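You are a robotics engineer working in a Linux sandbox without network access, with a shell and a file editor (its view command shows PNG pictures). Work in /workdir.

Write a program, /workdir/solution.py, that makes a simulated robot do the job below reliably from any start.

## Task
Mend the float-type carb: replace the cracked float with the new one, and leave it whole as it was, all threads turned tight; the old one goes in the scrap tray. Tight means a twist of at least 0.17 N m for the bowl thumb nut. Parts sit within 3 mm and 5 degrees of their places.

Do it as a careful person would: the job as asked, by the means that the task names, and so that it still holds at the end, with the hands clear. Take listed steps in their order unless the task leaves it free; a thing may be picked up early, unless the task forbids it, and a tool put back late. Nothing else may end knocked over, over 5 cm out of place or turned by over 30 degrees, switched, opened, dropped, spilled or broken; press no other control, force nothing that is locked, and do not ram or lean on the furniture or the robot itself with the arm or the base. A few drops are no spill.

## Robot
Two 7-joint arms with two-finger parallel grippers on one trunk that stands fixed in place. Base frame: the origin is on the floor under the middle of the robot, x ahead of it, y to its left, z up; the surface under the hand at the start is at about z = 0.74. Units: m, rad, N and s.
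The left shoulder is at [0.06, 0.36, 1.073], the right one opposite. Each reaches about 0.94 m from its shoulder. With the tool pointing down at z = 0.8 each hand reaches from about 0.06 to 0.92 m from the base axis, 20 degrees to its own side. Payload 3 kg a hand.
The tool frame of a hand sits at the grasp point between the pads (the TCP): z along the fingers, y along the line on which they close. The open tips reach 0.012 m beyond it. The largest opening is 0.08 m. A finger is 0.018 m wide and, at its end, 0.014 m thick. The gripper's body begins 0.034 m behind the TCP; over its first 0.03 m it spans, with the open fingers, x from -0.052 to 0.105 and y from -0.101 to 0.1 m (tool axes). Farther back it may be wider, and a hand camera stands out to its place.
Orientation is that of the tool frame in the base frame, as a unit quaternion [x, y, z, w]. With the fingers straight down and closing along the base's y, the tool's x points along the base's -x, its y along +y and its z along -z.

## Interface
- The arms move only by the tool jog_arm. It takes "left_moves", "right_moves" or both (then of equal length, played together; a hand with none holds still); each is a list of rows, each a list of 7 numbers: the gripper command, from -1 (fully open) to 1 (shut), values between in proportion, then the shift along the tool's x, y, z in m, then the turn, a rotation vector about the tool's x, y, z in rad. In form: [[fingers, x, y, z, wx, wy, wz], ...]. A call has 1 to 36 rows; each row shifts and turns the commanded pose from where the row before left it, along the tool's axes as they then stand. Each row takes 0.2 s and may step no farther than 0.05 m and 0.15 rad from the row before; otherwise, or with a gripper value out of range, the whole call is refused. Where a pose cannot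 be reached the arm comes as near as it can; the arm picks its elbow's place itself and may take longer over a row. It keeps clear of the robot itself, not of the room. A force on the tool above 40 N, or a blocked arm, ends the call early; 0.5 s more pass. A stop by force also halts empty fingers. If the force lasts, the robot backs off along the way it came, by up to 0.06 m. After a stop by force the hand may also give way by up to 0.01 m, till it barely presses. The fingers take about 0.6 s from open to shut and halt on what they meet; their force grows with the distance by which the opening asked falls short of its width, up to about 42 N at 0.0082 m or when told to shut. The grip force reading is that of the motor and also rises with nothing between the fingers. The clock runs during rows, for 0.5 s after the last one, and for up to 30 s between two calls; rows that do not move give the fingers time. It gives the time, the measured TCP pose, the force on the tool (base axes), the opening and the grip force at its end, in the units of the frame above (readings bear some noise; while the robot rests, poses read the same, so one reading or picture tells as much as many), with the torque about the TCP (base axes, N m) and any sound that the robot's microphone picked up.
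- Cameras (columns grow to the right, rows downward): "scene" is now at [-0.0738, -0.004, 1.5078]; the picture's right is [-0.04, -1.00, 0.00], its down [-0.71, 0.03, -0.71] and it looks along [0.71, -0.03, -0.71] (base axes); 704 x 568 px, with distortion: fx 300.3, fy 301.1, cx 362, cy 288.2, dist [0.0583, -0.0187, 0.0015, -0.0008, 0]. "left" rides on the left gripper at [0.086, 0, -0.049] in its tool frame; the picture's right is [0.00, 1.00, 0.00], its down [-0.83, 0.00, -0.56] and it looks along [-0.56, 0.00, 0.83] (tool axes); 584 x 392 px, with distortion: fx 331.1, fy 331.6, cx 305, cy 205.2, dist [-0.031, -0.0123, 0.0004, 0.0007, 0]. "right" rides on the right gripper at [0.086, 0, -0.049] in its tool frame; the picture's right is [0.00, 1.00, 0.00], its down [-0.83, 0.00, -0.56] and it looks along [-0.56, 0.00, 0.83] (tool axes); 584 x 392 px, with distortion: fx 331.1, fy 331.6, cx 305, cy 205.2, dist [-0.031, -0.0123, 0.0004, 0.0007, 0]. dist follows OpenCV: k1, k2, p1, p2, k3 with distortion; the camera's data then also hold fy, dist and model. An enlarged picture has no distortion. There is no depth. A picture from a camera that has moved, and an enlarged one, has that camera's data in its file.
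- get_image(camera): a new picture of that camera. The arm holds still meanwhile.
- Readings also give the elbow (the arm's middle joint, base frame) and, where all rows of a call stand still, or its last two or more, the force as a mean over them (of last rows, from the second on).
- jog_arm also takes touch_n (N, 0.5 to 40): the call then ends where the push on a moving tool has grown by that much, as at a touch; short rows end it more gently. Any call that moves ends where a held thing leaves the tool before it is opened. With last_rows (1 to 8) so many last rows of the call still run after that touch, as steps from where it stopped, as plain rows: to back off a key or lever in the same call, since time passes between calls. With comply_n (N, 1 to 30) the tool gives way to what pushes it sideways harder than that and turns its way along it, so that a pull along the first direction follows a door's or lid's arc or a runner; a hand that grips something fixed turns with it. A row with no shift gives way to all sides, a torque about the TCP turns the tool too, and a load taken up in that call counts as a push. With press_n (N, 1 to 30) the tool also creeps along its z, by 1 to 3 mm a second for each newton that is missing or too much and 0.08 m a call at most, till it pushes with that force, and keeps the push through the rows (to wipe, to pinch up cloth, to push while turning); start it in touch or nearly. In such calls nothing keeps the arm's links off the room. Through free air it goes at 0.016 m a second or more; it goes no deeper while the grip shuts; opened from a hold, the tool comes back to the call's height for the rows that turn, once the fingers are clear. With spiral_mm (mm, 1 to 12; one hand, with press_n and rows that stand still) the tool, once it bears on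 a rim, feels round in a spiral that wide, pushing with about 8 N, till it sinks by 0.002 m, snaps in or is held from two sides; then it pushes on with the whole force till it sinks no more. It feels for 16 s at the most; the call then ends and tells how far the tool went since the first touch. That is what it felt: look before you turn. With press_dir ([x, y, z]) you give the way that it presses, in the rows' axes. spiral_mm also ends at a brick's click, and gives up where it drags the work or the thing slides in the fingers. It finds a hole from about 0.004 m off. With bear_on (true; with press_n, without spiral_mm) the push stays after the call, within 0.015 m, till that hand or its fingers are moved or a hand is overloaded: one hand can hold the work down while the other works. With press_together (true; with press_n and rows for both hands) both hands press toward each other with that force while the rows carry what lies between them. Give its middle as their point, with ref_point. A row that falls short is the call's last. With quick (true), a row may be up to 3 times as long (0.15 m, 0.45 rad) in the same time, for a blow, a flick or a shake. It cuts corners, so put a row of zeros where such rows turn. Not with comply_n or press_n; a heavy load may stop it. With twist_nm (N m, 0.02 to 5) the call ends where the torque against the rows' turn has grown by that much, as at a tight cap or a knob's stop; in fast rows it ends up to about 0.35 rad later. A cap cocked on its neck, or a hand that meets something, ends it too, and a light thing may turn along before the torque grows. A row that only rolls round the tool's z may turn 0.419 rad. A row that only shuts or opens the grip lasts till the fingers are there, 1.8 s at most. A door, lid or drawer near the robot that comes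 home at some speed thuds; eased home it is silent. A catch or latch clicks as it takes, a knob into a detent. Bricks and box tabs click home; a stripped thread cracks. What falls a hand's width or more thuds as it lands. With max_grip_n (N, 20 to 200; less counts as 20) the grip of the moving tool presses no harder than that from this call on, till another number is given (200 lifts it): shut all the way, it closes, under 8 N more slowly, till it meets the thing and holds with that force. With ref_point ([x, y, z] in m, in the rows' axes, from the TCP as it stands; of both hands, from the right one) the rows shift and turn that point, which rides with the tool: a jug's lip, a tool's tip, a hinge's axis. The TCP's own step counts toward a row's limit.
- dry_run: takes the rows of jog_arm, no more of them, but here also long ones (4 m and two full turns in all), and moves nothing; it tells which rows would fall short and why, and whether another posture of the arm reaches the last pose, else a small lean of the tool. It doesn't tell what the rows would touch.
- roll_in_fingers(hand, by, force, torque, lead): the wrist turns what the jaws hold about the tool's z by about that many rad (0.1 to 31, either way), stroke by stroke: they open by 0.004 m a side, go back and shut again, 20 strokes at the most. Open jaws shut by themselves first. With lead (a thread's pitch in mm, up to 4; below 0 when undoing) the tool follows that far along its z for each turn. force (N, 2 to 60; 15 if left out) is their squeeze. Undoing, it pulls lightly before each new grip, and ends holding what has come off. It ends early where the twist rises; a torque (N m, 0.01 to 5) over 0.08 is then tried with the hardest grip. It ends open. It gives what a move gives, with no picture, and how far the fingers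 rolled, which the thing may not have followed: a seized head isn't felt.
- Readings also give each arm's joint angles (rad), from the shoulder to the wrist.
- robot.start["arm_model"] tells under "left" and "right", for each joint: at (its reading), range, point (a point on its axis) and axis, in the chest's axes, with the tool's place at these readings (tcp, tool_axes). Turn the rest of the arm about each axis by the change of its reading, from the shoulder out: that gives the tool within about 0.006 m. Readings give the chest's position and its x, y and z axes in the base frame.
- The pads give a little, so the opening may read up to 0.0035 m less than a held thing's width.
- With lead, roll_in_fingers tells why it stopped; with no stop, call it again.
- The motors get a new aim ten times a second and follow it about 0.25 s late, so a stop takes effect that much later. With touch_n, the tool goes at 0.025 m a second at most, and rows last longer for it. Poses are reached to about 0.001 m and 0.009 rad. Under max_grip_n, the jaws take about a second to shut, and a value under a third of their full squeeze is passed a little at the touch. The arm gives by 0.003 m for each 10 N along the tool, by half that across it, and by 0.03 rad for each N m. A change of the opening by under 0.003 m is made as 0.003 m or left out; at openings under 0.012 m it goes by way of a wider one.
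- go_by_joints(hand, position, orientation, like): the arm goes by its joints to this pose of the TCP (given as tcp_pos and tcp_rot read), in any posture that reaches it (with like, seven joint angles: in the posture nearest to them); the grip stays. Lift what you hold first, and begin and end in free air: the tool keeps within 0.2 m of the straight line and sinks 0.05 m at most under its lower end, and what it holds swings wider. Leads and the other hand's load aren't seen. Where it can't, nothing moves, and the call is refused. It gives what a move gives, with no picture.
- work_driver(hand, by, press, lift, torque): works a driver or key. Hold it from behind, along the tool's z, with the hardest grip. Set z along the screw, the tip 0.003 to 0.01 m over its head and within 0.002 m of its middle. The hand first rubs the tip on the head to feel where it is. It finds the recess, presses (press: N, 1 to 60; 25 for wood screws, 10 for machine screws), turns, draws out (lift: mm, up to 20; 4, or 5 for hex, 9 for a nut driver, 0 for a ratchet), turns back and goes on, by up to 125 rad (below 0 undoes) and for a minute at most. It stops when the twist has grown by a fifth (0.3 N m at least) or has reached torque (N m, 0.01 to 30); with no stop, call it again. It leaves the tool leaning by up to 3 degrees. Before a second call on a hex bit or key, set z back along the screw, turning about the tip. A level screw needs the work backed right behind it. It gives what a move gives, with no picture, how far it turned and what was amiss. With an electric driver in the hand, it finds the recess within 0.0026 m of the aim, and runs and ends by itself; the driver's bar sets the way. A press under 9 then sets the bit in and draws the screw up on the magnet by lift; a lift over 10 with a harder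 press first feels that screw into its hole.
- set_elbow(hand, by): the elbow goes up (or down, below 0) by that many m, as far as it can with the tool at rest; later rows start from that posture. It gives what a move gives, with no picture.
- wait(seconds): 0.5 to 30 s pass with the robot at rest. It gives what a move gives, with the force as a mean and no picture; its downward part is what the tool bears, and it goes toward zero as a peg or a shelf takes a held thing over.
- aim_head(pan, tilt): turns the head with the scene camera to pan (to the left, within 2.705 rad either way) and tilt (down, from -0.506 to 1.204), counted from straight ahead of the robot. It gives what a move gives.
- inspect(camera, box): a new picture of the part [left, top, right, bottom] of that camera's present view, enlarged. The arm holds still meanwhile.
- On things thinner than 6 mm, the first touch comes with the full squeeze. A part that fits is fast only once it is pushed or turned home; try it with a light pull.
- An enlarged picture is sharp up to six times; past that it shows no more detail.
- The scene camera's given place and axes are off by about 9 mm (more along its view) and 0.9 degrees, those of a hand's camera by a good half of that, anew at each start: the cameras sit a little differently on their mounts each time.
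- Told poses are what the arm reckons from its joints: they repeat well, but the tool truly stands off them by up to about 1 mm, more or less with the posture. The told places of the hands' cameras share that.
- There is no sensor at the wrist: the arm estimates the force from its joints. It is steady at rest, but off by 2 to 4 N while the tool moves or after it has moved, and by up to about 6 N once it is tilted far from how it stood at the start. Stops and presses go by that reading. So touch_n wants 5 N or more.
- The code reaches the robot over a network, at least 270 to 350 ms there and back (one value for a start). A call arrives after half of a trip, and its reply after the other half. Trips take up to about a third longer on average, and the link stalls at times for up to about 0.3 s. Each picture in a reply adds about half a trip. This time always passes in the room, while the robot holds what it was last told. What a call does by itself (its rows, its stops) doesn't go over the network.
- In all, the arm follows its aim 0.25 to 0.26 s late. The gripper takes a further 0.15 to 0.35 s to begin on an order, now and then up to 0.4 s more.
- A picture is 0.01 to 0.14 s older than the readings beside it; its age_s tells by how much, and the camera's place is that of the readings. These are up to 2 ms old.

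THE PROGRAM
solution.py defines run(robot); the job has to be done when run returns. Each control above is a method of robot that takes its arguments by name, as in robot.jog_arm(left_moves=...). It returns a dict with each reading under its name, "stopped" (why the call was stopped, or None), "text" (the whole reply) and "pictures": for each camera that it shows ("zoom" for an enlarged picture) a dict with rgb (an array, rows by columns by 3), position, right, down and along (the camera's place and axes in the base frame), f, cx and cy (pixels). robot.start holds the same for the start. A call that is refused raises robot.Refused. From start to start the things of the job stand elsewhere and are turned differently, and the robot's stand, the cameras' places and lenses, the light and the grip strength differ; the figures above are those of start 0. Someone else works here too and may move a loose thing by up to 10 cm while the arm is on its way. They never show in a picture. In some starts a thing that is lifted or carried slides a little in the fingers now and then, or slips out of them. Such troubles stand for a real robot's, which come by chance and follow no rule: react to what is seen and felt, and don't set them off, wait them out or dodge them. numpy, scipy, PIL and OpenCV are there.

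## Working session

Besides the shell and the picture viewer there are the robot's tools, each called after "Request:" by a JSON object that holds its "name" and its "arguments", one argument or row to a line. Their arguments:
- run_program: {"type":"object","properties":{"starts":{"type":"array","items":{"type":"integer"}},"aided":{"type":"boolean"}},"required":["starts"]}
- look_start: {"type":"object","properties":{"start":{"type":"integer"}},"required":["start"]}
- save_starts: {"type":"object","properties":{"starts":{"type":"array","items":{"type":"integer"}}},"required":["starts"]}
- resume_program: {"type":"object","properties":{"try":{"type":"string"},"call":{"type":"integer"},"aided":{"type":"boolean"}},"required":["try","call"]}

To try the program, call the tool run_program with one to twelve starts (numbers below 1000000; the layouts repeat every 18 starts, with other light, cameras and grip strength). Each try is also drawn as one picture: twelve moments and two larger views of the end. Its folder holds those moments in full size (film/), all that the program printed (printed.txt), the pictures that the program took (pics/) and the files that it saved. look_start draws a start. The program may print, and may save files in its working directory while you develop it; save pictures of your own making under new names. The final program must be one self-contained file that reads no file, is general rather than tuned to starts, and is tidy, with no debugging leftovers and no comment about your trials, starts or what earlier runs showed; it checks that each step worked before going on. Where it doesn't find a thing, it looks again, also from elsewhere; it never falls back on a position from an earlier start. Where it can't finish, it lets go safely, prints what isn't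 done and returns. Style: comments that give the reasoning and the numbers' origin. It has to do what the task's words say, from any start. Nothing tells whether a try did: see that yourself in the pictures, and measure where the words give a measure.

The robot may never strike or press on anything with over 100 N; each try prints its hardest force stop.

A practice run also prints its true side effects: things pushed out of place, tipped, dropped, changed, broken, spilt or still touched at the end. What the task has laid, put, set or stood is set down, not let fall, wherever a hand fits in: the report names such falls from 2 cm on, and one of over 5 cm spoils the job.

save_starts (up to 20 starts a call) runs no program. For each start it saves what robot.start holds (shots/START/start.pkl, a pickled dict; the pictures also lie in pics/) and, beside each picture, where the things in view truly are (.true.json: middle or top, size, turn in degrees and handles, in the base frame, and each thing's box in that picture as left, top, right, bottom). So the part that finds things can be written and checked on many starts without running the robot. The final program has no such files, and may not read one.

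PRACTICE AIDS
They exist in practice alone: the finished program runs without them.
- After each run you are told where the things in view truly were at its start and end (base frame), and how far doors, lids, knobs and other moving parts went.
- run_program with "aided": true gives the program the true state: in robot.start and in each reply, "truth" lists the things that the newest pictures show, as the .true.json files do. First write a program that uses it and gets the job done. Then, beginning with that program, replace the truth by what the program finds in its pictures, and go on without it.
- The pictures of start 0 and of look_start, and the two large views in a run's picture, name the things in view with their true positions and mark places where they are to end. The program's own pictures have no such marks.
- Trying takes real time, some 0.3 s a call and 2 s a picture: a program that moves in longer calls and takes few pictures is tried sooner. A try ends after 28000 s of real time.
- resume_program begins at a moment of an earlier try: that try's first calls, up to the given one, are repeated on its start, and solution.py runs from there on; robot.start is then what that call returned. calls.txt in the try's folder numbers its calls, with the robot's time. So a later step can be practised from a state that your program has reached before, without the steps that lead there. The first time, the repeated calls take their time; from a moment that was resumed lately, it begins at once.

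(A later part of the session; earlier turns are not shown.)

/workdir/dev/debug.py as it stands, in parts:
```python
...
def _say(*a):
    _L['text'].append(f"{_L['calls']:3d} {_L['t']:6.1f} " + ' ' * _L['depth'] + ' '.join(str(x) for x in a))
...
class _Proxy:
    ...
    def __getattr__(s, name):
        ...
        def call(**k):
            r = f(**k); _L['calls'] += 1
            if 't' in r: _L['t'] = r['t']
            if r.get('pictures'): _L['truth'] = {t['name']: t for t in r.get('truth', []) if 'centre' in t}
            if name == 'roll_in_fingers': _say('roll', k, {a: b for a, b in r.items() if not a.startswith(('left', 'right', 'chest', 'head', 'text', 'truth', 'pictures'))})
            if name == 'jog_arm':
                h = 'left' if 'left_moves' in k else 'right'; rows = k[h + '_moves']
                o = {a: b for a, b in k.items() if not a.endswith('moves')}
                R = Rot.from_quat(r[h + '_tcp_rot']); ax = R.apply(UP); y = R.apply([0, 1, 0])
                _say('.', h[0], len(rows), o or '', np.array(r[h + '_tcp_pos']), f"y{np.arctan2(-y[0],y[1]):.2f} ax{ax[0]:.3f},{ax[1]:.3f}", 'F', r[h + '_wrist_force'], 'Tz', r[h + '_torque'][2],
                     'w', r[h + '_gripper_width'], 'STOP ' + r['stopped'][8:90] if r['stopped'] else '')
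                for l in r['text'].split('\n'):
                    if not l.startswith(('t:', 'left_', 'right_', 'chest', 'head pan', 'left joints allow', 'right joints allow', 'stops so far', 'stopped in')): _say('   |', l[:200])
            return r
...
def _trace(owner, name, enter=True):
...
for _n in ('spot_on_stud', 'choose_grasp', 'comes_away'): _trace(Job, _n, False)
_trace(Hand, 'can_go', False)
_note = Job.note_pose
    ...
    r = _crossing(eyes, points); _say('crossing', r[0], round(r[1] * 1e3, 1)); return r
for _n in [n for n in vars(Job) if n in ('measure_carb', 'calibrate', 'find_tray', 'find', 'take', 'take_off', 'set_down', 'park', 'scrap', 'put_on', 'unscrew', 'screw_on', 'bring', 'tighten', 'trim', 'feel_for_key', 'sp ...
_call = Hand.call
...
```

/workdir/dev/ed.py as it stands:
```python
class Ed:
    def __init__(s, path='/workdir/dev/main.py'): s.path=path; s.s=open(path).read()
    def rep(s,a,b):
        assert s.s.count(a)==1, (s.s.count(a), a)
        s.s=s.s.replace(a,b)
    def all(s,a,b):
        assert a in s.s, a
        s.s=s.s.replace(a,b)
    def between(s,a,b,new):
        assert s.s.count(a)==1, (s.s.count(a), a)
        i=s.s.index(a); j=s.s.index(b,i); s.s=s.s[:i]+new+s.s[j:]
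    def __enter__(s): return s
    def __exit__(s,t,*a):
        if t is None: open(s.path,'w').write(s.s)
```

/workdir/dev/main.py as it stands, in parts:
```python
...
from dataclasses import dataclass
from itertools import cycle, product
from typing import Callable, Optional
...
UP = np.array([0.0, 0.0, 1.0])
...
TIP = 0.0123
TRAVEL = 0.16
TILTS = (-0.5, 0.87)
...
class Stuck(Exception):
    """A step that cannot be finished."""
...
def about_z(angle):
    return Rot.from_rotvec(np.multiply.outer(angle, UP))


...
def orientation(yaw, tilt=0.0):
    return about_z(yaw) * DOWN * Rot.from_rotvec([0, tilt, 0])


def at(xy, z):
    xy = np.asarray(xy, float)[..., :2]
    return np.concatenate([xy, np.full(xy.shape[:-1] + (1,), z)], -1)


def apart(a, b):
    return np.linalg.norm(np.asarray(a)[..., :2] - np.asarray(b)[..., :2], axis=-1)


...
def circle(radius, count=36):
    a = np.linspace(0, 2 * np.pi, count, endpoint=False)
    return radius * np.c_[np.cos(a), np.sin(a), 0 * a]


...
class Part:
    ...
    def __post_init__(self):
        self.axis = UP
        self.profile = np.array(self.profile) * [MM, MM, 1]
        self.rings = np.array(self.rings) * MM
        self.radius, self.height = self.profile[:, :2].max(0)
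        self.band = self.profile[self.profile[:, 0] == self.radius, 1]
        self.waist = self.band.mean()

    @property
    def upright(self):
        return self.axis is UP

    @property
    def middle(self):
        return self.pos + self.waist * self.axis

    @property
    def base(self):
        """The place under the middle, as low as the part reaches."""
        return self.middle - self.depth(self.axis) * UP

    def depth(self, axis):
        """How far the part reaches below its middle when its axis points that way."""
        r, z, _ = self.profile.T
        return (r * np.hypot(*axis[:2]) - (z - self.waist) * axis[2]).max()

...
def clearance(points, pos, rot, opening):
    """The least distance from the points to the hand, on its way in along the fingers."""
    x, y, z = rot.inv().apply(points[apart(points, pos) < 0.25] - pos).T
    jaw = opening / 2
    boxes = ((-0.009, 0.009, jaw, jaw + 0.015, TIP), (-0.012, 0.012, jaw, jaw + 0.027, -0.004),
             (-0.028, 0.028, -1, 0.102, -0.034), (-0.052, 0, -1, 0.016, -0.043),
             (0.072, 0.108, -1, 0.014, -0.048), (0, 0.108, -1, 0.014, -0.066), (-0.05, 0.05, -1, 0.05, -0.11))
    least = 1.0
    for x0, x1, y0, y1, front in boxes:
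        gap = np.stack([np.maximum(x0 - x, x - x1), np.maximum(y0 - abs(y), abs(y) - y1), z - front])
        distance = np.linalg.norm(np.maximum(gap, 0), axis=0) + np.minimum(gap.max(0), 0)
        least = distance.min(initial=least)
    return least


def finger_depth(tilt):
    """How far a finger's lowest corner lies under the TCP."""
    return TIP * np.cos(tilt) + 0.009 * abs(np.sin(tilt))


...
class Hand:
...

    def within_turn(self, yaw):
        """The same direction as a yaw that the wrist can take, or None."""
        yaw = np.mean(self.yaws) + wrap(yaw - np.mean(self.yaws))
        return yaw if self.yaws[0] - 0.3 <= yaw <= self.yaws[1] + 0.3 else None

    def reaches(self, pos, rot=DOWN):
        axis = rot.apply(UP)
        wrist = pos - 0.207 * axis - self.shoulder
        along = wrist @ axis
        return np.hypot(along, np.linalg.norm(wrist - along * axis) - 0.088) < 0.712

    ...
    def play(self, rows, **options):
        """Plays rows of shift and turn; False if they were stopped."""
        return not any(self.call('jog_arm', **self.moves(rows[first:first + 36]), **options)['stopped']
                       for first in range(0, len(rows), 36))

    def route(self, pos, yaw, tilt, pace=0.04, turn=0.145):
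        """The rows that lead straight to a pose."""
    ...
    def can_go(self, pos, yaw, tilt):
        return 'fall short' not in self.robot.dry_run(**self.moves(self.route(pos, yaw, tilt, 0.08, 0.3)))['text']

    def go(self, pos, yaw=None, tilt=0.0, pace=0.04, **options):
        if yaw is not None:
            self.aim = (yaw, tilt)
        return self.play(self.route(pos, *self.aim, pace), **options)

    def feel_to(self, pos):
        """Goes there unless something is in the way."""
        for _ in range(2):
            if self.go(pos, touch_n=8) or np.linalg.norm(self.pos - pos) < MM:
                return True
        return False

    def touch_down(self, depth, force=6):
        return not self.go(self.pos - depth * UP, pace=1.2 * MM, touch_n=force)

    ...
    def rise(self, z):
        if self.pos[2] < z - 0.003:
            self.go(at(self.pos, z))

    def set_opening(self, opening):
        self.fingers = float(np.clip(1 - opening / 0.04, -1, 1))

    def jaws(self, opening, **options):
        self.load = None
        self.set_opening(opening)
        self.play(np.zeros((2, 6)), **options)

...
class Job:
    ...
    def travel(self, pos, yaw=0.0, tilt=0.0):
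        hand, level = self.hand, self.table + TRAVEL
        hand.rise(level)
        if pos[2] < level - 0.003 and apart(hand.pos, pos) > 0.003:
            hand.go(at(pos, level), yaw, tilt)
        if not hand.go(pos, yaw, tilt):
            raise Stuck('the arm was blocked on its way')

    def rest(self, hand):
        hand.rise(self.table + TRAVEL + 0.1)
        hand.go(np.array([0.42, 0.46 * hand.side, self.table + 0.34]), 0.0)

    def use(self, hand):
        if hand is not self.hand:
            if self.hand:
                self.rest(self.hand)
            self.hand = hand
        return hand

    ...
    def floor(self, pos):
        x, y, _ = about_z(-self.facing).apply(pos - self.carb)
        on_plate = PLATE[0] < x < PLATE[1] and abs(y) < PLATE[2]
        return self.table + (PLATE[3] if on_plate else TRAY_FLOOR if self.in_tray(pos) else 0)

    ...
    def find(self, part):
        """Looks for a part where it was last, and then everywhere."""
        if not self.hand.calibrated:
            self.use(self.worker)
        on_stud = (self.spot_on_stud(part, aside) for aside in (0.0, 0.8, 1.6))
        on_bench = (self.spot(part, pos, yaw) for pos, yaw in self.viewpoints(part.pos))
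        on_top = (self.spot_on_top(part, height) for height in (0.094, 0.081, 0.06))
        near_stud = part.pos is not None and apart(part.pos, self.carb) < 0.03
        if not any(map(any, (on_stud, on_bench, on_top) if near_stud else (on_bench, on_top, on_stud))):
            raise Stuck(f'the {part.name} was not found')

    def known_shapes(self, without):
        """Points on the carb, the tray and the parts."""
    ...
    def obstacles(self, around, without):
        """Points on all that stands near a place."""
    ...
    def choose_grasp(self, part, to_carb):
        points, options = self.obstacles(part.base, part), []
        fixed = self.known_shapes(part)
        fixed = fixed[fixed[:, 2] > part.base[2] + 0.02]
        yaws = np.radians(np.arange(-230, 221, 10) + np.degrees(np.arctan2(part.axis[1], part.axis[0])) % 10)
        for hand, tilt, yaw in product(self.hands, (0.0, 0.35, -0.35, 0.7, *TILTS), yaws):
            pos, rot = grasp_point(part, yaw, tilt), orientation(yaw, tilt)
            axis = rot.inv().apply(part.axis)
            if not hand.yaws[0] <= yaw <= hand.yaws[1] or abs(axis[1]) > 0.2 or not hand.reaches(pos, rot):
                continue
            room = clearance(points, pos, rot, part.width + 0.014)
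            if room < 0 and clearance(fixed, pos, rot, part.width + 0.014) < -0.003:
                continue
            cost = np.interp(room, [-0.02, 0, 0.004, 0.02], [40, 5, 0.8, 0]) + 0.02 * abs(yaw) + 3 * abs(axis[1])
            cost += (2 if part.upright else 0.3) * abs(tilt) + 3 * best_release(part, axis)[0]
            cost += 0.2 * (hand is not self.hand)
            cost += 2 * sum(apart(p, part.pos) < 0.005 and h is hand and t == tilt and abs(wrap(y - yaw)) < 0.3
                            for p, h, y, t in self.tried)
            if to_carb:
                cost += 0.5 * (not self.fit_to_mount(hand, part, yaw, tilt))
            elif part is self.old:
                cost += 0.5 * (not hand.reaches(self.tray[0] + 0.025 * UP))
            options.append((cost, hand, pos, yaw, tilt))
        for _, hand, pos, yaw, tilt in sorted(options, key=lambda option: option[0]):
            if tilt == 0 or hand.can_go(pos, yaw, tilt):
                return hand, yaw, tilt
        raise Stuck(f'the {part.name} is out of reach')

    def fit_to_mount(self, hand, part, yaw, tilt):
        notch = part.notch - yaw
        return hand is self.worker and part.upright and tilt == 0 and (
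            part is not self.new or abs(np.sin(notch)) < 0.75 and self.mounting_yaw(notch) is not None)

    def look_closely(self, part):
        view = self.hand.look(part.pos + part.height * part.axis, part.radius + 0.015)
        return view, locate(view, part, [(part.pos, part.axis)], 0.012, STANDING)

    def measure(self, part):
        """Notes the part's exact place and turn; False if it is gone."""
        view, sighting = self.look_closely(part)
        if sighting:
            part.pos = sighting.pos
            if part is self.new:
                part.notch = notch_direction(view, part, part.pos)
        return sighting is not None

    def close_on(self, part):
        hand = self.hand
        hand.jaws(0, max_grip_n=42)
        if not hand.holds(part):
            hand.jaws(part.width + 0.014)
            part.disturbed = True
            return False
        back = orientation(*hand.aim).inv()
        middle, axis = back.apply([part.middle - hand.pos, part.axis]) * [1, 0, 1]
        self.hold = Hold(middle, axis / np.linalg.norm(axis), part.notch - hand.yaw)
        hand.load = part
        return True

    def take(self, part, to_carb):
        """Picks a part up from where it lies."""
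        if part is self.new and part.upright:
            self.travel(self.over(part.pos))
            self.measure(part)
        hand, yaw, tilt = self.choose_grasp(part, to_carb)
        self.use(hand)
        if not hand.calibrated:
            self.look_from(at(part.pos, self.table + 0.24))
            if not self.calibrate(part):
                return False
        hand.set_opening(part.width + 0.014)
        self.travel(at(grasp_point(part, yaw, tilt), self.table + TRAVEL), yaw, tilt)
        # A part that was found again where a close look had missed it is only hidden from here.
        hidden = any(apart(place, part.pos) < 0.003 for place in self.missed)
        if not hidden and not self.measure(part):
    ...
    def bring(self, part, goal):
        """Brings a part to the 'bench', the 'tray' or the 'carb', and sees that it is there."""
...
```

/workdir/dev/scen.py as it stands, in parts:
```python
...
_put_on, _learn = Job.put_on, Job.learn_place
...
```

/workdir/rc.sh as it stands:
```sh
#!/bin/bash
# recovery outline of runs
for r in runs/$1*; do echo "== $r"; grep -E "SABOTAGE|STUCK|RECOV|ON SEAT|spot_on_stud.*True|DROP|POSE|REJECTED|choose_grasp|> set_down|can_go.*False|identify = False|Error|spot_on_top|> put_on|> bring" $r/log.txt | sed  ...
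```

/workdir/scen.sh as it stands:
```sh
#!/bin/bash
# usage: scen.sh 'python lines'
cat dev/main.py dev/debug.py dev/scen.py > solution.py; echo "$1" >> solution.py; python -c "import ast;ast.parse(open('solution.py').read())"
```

View /workdir/pics/s.png

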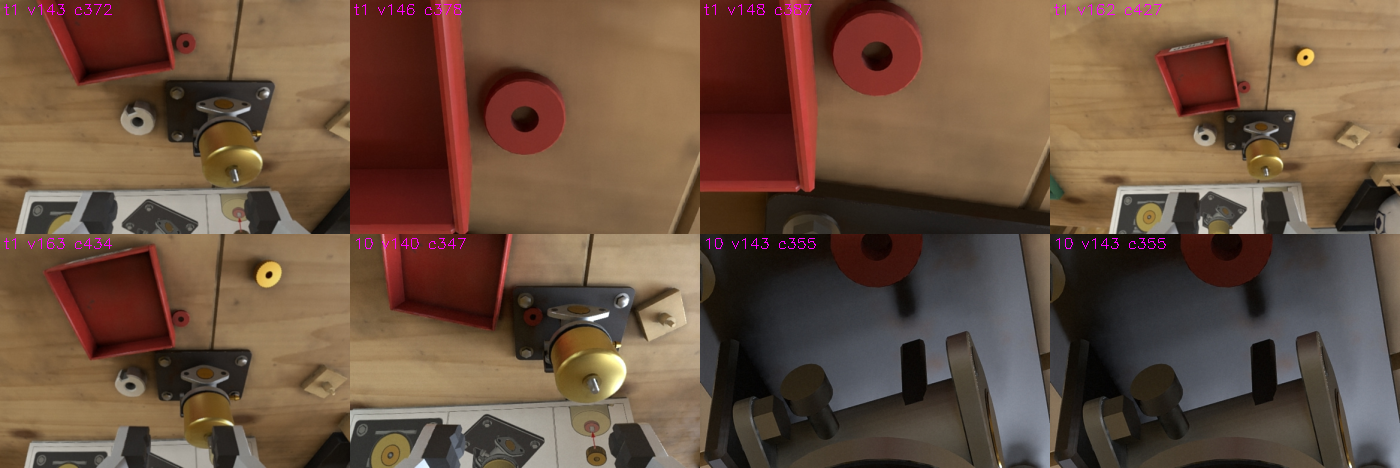

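```bash
cd /workdir/dev && cat > e13.py <<'EOF'
from ed import Ed
with Ed() as e:
    e.between("""    jaw = opening / 2
    boxes = (""","""def finger_depth""","""    jaw = opening / 2
    boxes = ((-0.009, 0.009, jaw + 0.015, TIP), (-0.012, 0.012, jaw + 0.027, -0.004),
             (-0.028, 0.028, 0.102, -0.034), (-0.052, 0, 0.016, -0.043),
             (0.072, 0.108, 0.014, -0.048), (0, 0.108, 0.014, -0.066), (-0.05, 0.05, 0.05, -0.11))
    least = 1.0
    for x0, x1, half_y, front in boxes:
        gap = np.stack([np.maximum(x0 - x, x - x1), abs(y) - half_y, z - front])
        distance = np.linalg.norm(np.maximum(gap, 0), axis=0) + np.minimum(gap.max(0), 0)
        least = distance.min(initial=least)
    return least


""")
    e.rep("""        fixed = self.known_shapes(part)
        fixed = fixed[fixed[:, 2] > part.base[2] + 0.02]
""","")
    e.rep("""            if room < 0 and clearance(fixed, pos, rot, part.width + 0.014) < -0.003:
                continue
            cost = np.interp(room, [-0.02, 0, 0.004, 0.02], [40, 5, 0.8, 0]) + 0.02 * abs(yaw) + 3 * abs(axis[1])
""","""            if room < -0.001:
                continue
            cost = np.interp(room, [0, 0.004, 0.02], [5, 0.8, 0]) + 0.02 * abs(yaw) + 3 * abs(axis[1])
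""")
    e.rep("""                return hand, yaw, tilt
        raise Stuck(f'the {part.name} is out of reach')
""","""                return hand, yaw, tilt
        return None

    def rake(self, part):
        \"\"\"Draws a part out of a tight spot on the bench, under the shut fingertips.\"\"\"
        hand, points = self.hand, self.obstacles(part.base, part)
        shares = np.linspace(0, 1, 4)[:, None]
        top = part.middle + part.depth(-part.axis) * UP
        options = []
        for way in circle(0.03, 12):
            low = points[points[:, 2] < top[2] + 0.01]
            free = [apart(low, top + shift).min(initial=0.06) - part.radius for shift in shares[1:] * way]
            if min(free) < -0.002 or not hand.reaches(top + way):
                continue
            for yaw, tilt, aside in product(np.arange(*hand.yaws, 0.2), (0.0, 0.4, *TILTS), (0, -0.012, 0.012)):
                rot = orientation(yaw, tilt)
                pos = top - rot.apply([-0.009 * np.sign(tilt), aside, TIP])
                if hand.reaches(pos, rot) and clearance(points, pos, rot, 0) > 0:
                    room = min(clearance(points, pos + shift, rot, 0) for shift in shares * way)
                    options.append((min(room, 0.006) + 0.1 * free[-1] - 0.1 * abs(aside) - 0.002 * abs(tilt),
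                                    room, way, pos, yaw, tilt))
        for _, room, way, pos, yaw, tilt in sorted(options, key=lambda option: -option[0]):
            if room > 0 and hand.can_go(pos, yaw, tilt):
                hand.set_opening(0)
                self.travel(at(pos, self.table + TRAVEL), yaw, tilt)
                if hand.feel_to(pos + 0.004 * UP) and hand.touch_down(0.012):
                    hand.play(hand.route(hand.pos + way, yaw, tilt, 0.004), press_n=4,
                              press_dir=hand.rot.inv().apply(-UP).tolist())
                    part.disturbed = True
                hand.rise(self.table + TRAVEL)
                hand.set_opening(0.06)
                return
""")
    e.rep("""        hand, yaw, tilt = self.choose_grasp(part, to_carb)
        self.use(hand)
""","""        grasp = self.choose_grasp(part, to_carb)
        failures = sum(apart(place, part.pos) < 0.005 for place, *_ in self.tried)
        if grasp is None or failures % 4 == 3:
            self.tried.append((part.pos, None, 0.0, 0.0))
            if part.base[2] < self.table + 0.02:
                self.rake(part)
            return False
        hand, yaw, tilt = grasp
        self.use(hand)
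""")
    e.rep("""        if not any(map(any, (on_stud, on_bench, on_top) if near_stud else (on_bench, on_top, on_stud))):
""","""        if not any(chain(on_stud, on_top, on_bench) if near_stud else
                   chain(islice(on_bench, 3), on_top, on_bench, on_stud)):
""")
    e.rep("from itertools import cycle, product","from itertools import chain, cycle, islice, product")
    e.rep("""        hand, level = self.hand, self.table + TRAVEL
        hand.rise(level)
""","""        hand, level = self.hand, self.table + TRAVEL
        if abs(hand.joints[0]) > 2.2:
            self.rest(hand)
            hand.unwind()
        hand.rise(level)
""")
    e.rep("""    def within_turn(self, yaw):
""","""    @property
    def joints(self):
        return self.reading[self.name + '_joint angles']

    def within_turn(self, yaw):
""")
    e.rep("""    def set_opening(self, opening):
""","""    def unwind(self):
        self.call('go_by_joints', hand=self.name, position=self.pos.tolist(), orientation=self.rot.as_quat().tolist(),
                  like=self.robot.start[self.name + '_joint angles'])

    def set_opening(self, opening):
""")
with Ed('/workdir/dev/debug.py') as e:
    e.rep("'w', r[h + '_gripper_width'],","'w', r[h + '_gripper_width'], 'j', *np.round(r[h + '_joint angles'][:3], 1),")
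    e.rep("'spot_on_top', 'withdraw')]","'spot_on_top', 'withdraw', 'rake')]")
    e.rep("_trace(Hand, 'can_go', False)","_trace(Hand, 'can_go', False); _trace(Hand, 'unwind')")
EOF
python e13.py; cd ..; cat >> dev/scen.py <<'EOF'
def _place(off, name, spots):
    """Sets a part down at given places (functions of the job), then has it brought back."""
    def learn_place(self):
        _learn(self)
        for n in off: self.bring(getattr(self, n), 'bench')
        part = getattr(self, name)
        for spot in spots:
            self.tried, self.missed = [], []
            for attempt in range(12):
                if attempt % 5 == 4: self.surveys = []
                self.find(part)
                if self.take(part, True): break
            else:
                _say('STUCK'); break
            _say('RECOVERED', attempt)
            if spot is None: break
            pos, yaw = spot(self); _say('SABOTAGE', pos)
            hand = self.hand; self.travel(at(pos, self.table + TRAVEL), yaw); hand.go(pos, touch_n=8); hand.jaws(0.026)
            part.pos, part.axis, part.disturbed = at(pos, self.table), UP, True
        raise Stuck('scenario over')
    Job.learn_place = learn_place
def _by_tray(job):
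    mid, turn = job.tray
    walls = [mid + about_z(turn + k * np.pi / 2).apply([0.062, s, 0]) for k in range(4) for s in (-0.025, 0, 0.025)]
    p = min((w for w in walls if job.floor(w) == job.table and apart(w, job.carb) > 0.08), key=lambda w: apart(w, job.carb + [-0.07, 0, 0]))
    return p + 0.05 * UP, 0.0
def _on_plate(y, x=-0.01):
    return lambda job: (job.carb + [x, y, 0.135], 0.0)
def _in_front(job): return job.carb + [-0.052, 0.0, 0.075], 0.0
EOF
./scen.sh "_place(('nut','washer'), 'washer', [_by_tray, _on_plate(0.047), _in_front, _on_plate(-0.047), None])
_l2 = Job.learn_place
def _l3(self):
    try: _l2(self)
    finally:
        if self.hand.load: self.park(self.hand.load)
        self.rest(self.hand); self.hand.unwind(); _say('JOINTS', self.hand.joints); self.travel(self.over(self.carb))
Job.learn_place = _l3"
```

```text
(no output)
```

Request:
{"name": "run_program", "arguments": {
  "starts": [1,10],
  "aided": true
}}

```text
start 1: the program ran to its end; ended at 551 s after 299 calls; force stops 0; side effects: none; picture: runs/033_start1/film.png
truly, at the start (base frame, m): new float middle [0.672, -0.096, 0.749], turned 111.0 degrees; float bowl middle [0.67, 0.0, 0.817], turned -90.0 degrees; fiber washer middle [0.67, 0.0, 0.838], turned -90.0 degrees; bowl thumb nut middle [0.67, 0.0, 0.847], turned -90.0 degrees; scrap tray top [0.564, -0.109, 0.744], turned -80.0 degrees; scrap tray middle [0.564, -0.109, 0.754], turned -80.0 degrees; head nut middle [0.59, 0.33, 0.748], turned -90.0 degrees; washer peg middle [0.681, 0.177, 0.754], turned -116.0 degrees; push rod middle [0.773, 0.271, 0.801], turned -90.0 degrees; head nut middle [0.59, 0.38, 0.748], turned -90.0 degrees; rocker arm middle [0.685, 0.295, 0.746], turned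 -90.0 degrees; push rod middle [0.774, 0.321, 0.801], turned -90.0 degrees; rocker arm middle [0.685, 0.35, 0.746], turned -90.0 degrees; head nut middle [0.59, 0.43, 0.748], turned -90.0 degrees; rocker nut middle [0.65, 0.415, 0.749], turned -90.0 degrees
truly, at the end (base frame, m): new float middle [0.672, -0.096, 0.749], turned 111.0 degrees; float bowl middle [0.67, 0.001, 0.817], turned -90.0 degrees; fiber washer middle [0.645, -0.073, 0.742], turned -130.0 degrees; bowl thumb nut middle [0.533, 0.056, 0.747], turned 91.0 degrees; scrap tray top [0.564, -0.109, 0.744], turned -80.0 degrees; head nut middle [0.59, 0.48, 0.748], turned -90.0 degrees; head nut middle [0.59, 0.43, 0.748], turned -90.0 degrees; head nut middle [0.59, 0.38, 0.748], turned -90.0 degrees; head nut middle [0.59, 0.33, 0.748], turned -90.0 degrees; rocker nut middle [0.65, 0.47, 0.749], turned -90.0 degrees; rocker nut middle [0.65, 0.415, 0.749], turned -90.0 degrees; blue valve spring middle [0.71, 0.47, 0.752], turned -90.0 degrees; blue valve spring middle [0.71, 0.415, 0.752], turned -90.0 degrees; rocker arm middle [0.685, 0.35, 0.746], turned -90.0 degrees
Stopped: scenario over. Not done: thumb nut to the bench, fibre washer to the bench, float bowl to the bench, cracked float to the tray, new float to the carb, float bowl to the carb, fibre washer to the carb, thumb nut to the carb
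t 550.4 calls 299

start 10: the program ran to its end; ended at 516 s after 271 calls; force stops 0; side effects: none; picture: runs/033_start10/film.png
truly, at the start (base frame, m): new float middle [0.549, 0.151, 0.749], turned 35.0 degrees; float bowl middle [0.67, 0.05, 0.817], turned -90.0 degrees; fiber washer middle [0.67, 0.05, 0.838], turned -90.0 degrees; bowl thumb nut middle [0.67, 0.05, 0.847], turned -90.0 degrees; scrap tray top [0.604, -0.067, 0.744], turned -104.0 degrees; head nut middle [0.59, 0.38, 0.748], turned -90.0 degrees; head nut middle [0.59, 0.43, 0.748], turned -90.0 degrees; rocker arm middle [0.685, 0.345, 0.746], turned -90.0 degrees; push rod middle [0.773, 0.321, 0.801], turned -90.0 degrees; push rod middle [0.774, 0.371, 0.801], turned -90.0 degrees; head nut middle [0.59, 0.48, 0.748], turned -90.0 degrees; rocker arm middle [0.685, 0.4, 0.746], turned -90.0 degrees; rocker nut middle [0.65, 0.465, 0.749], turned -90.0 degrees; washer peg middle [0.656, 0.148, 0.754], turned -58.0 degrees; blue valve spring middle [0.71, 0.465, 0.752], turned -90.0 degrees; head nut middle [0.59, 0.53, 0.748], turned -90.0 degrees
truly, at the end (base frame, m): new float middle [0.549, 0.151, 0.749], turned 35.0 degrees; float bowl middle [0.67, 0.049, 0.817], turned -90.0 degrees; fiber washer middle [0.659, 0.096, 0.748], turned -24.0 degrees; bowl thumb nut middle [0.533, 0.018, 0.747], turned 93.0 degrees; scrap tray top [0.604, -0.067, 0.744], turned -104.0 degrees; head nut middle [0.59, 0.48, 0.748], turned -90.0 degrees; head nut middle [0.59, 0.43, 0.748], turned -90.0 degrees; head nut middle [0.59, 0.53, 0.748], turned -90.0 degrees; head nut middle [0.59, 0.38, 0.748], turned -90.0 degrees; rocker nut middle [0.65, 0.465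, 0.749], turned -90.0 degrees; rocker nut middle [0.65, 0.52, 0.749], turned -90.0 degrees; rocker arm middle [0.685, 0.4, 0.746], turned -90.0 degrees; blue valve spring middle [0.71, 0.465, 0.752], turned -90.0 degrees; blue valve spring middle [0.71, 0.52, 0.752], turned -90.0 degrees; rocker arm middle [0.685, 0.345, 0.746], turned -90.0 degrees
Stopped: scenario over. Not done: thumb nut to the bench, fibre washer to the bench, float bowl to the bench, cracked float to the tray, new float to the carb, float bowl to the carb, fibre washer to the carb, thumb nut to the carb
t 515.8 calls 271
```

```bash
cd /workdir; sed -i 's/|REJECTED|/|REJECTED|> rake|JOINTS|unwind|/' rc.sh; ./rc.sh 033 'SABOT|STUCK|RECOV|POSE|choose|Error|DROP|ON SEAT|rake|JOINTS|unwind' 175 | sed 's/\[[^]]*\] -> //; s/fibre washer//; s/TRUE/T/' | cut -c1-130 | head -100
```

```text
== runs/033_start1
35 POSE new float [ 0.6724 -0.0962 0.7501] [0. 0. 1.] T [0.672, -0.096] z[0.74, 0.759] yaw111.0 tilt0
112 < choose_grasp  True = (right,-0.1745,0) T [0.476, -0.032] z[0.74, 0.744] yaw-90.0 tilt0
123 RECOVERED 0
123 SABOTAGE [ 0.577 -0.0419 0.7906]
133 POSE  [ 0.5782 -0.0428 0.7426] [0. 0. 1.] T [0.578, -0.043] z[0.74, 0.744] yaw-79.0 tilt0
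133 < choose_grasp  True = None T [0.578, -0.043] z[0.74, 0.744] yaw-79.0 tilt0
133 > rake 
144 POSE  [ 0.5529 -0.0273 0.7426] [0. 0. 1.] T [0.552, -0.027] z[0.74, 0.744] yaw-79.0 tilt0
145 < choose_grasp  True = (right,2.269,0.7) T [0.552, -0.027] z[0.74, 0.744] yaw-79.0 tilt0
155 RECOVERED 1
155 SABOTAGE [0.6603 0.047 0.8756]
165 POSE  [0.6925 0.0824 0.7426] [0. 0. 1.] T [0.692, 0.082] z[0.74, 0.744] yaw102.0 tilt180
173 < choose_grasp  True = (left,-1.745,-0.5) T [0.692, 0.082] z[0.74, 0.744] yaw102.0 tilt180
207 RECOVERED 0
207 SABOTAGE [ 0.6183 -0. 0.8156]
217 POSE  [0.5896 0.001 0.7426] [0. 0. 1.] T [0.589, 0.0] z[0.74, 0.744] yaw-157.0 tilt180
218 < choose_grasp  True = (left,0.1745,-0.35) T [0.589, 0.0] z[0.74, 0.744] yaw-157.0 tilt180
228 POSE  [0.599 0.0831 0.7426] [0. 0. 1.] T [0.598, 0.082] z[0.74, 0.744] yaw-149.0 tilt180
228 < choose_grasp  True = (right,-0.3491,0) T [0.598, 0.082] z[0.74, 0.744] yaw-149.0 tilt180
239 RECOVERED 1
239 SABOTAGE [ 0.6603 -0.047 0.8756]
249 POSE  [ 0.6603 -0.0466 0.7486] [0. 0. 1.] T [0.66, -0.047] z[0.746, 0.75] yaw-129.0 tilt180
253 < choose_grasp  True = None T [0.66, -0.047] z[0.746, 0.75] yaw-129.0 tilt180
253 > rake 
264 POSE  [ 0.6452 -0.073 0.7426] [0. 0. 1.] T [0.645, -0.073] z[0.74, 0.744] yaw-130.0 tilt180
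264 < choose_grasp  True = None T [0.645, -0.073] z[0.74, 0.744] yaw-130.0 tilt180
264 > rake 
266 < choose_grasp  True = None T [0.645, -0.073] z[0.74, 0.744] yaw-130.0 tilt180
266 > rake 
268 < choose_grasp  True = None T [0.645, -0.073] z[0.74, 0.744] yaw-130.0 tilt180
268 > rake 
274 < choose_grasp  True = None T [0.645, -0.073] z[0.74, 0.744] yaw-130.0 tilt180
274 > rake 
276 < choose_grasp  True = None T [0.645, -0.073] z[0.74, 0.744] yaw-130.0 tilt180
276 > rake 
278 < choose_grasp  True = None T [0.645, -0.073] z[0.74, 0.744] yaw-130.0 tilt180
278 > rake 
280 < choose_grasp  True = None T [0.645, -0.073] z[0.74, 0.744] yaw-130.0 tilt180
280 > rake 
282 < choose_grasp  True = None T [0.645, -0.073] z[0.74, 0.744] yaw-130.0 tilt180
282 > rake 
288 < choose_grasp  True = None T [0.645, -0.073] z[0.74, 0.744] yaw-130.0 tilt180
288 > rake 
290 < choose_grasp  True = None T [0.645, -0.073] z[0.74, 0.744] yaw-130.0 tilt180
290 > rake 
292 < choose_grasp  True = None T [0.645, -0.073] z[0.74, 0.744] yaw-130.0 tilt180
292 > rake 
292 STUCK
294 > unwind 
295 JOINTS [-0.106, -0.557, -0.147, 2.587, -0.086, 1.105, -0.195]
== runs/033_start10
35 POSE new float [0.5501 0.152 0.7509] [0. 0. 1.] T [0.549, 0.151] z[0.74, 0.759] yaw35.0 tilt0
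112 < choose_grasp  True = (right,0,0) T [0.483, 0.098] z[0.74, 0.744] yaw-90.0 tilt0
125 RECOVERED 0
125 SABOTAGE [0.5933 0.0035 0.7914]
135 POSE  [0.5935 0.0039 0.7434] [0. 0. 1.] T [0.593, 0.003] z[0.74, 0.744] yaw-90.0 tilt0
135 < choose_grasp  True = None T [0.593, 0.003] z[0.74, 0.744] yaw-90.0 tilt0
135 > rake 
146 POSE  [0.579 0.0294 0.7434] [0. 0. 1.] T [0.578, 0.028] z[0.74, 0.744] yaw-90.0 tilt0
147 < choose_grasp  True = (right,1.047,-0.35) T [0.578, 0.028] z[0.74, 0.744] yaw-90.0 tilt0
156 RECOVERED 1
156 SABOTAGE [0.6605 0.0974 0.8764]
166 POSE  [0.6603 0.0974 0.7494] [0. 0. 1.] T [0.659, 0.096] z[0.746, 0.75] yaw-24.0 tilt180
170 < choose_grasp  True = None T [0.659, 0.096] z[0.746, 0.75] yaw-24.0 tilt180
170 > rake 
178 < choose_grasp  True = None T [0.659, 0.096] z[0.746, 0.75] yaw-24.0 tilt180
178 > rake 
186 < choose_grasp  True = None T [0.659, 0.096] z[0.746, 0.75] yaw-24.0 tilt180
186 > rake 
194 < choose_grasp  True = None T [0.659, 0.096] z[0.746, 0.75] yaw-24.0 tilt180
194 > rake 
206 < choose_grasp  True = None T [0.659, 0.096] z[0.746, 0.75] yaw-24.0 tilt180
206 > rake 
213 < choose_grasp  True = None T [0.659, 0.096] z[0.746, 0.75] yaw-24.0 tilt180
213 > rake 
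220 < choose_grasp  True = None T [0.659, 0.096] z[0.746, 0.75] yaw-24.0 tilt180
220 > rake 
227 < choose_grasp  True = None T [0.659, 0.096] z[0.746, 0.75] yaw-24.0 tilt180
227 > rake 
234 < choose_grasp  True = None T [0.659, 0.096] z[0.746, 0.75] yaw-24.0 tilt180
234 > rake 
245 < choose_grasp  True = None T [0.659, 0.096] z[0.746, 0.75] yaw-24.0 tilt180
245 > rake 
252 < choose_grasp  True = None T [0.659, 0.096] z[0.746, 0.75] yaw-24.0 tilt180
252 > rake 
259 < choose_grasp  True = None T [0.659, 0.096] z[0.746, 0.75] yaw-24.0 tilt180
259 > rake 
264 STUCK
266 > unwind 
267 JOINTS [-0.501, -0.555, 0.209, 2.574, 0.126, 1.117, -0.387]
```

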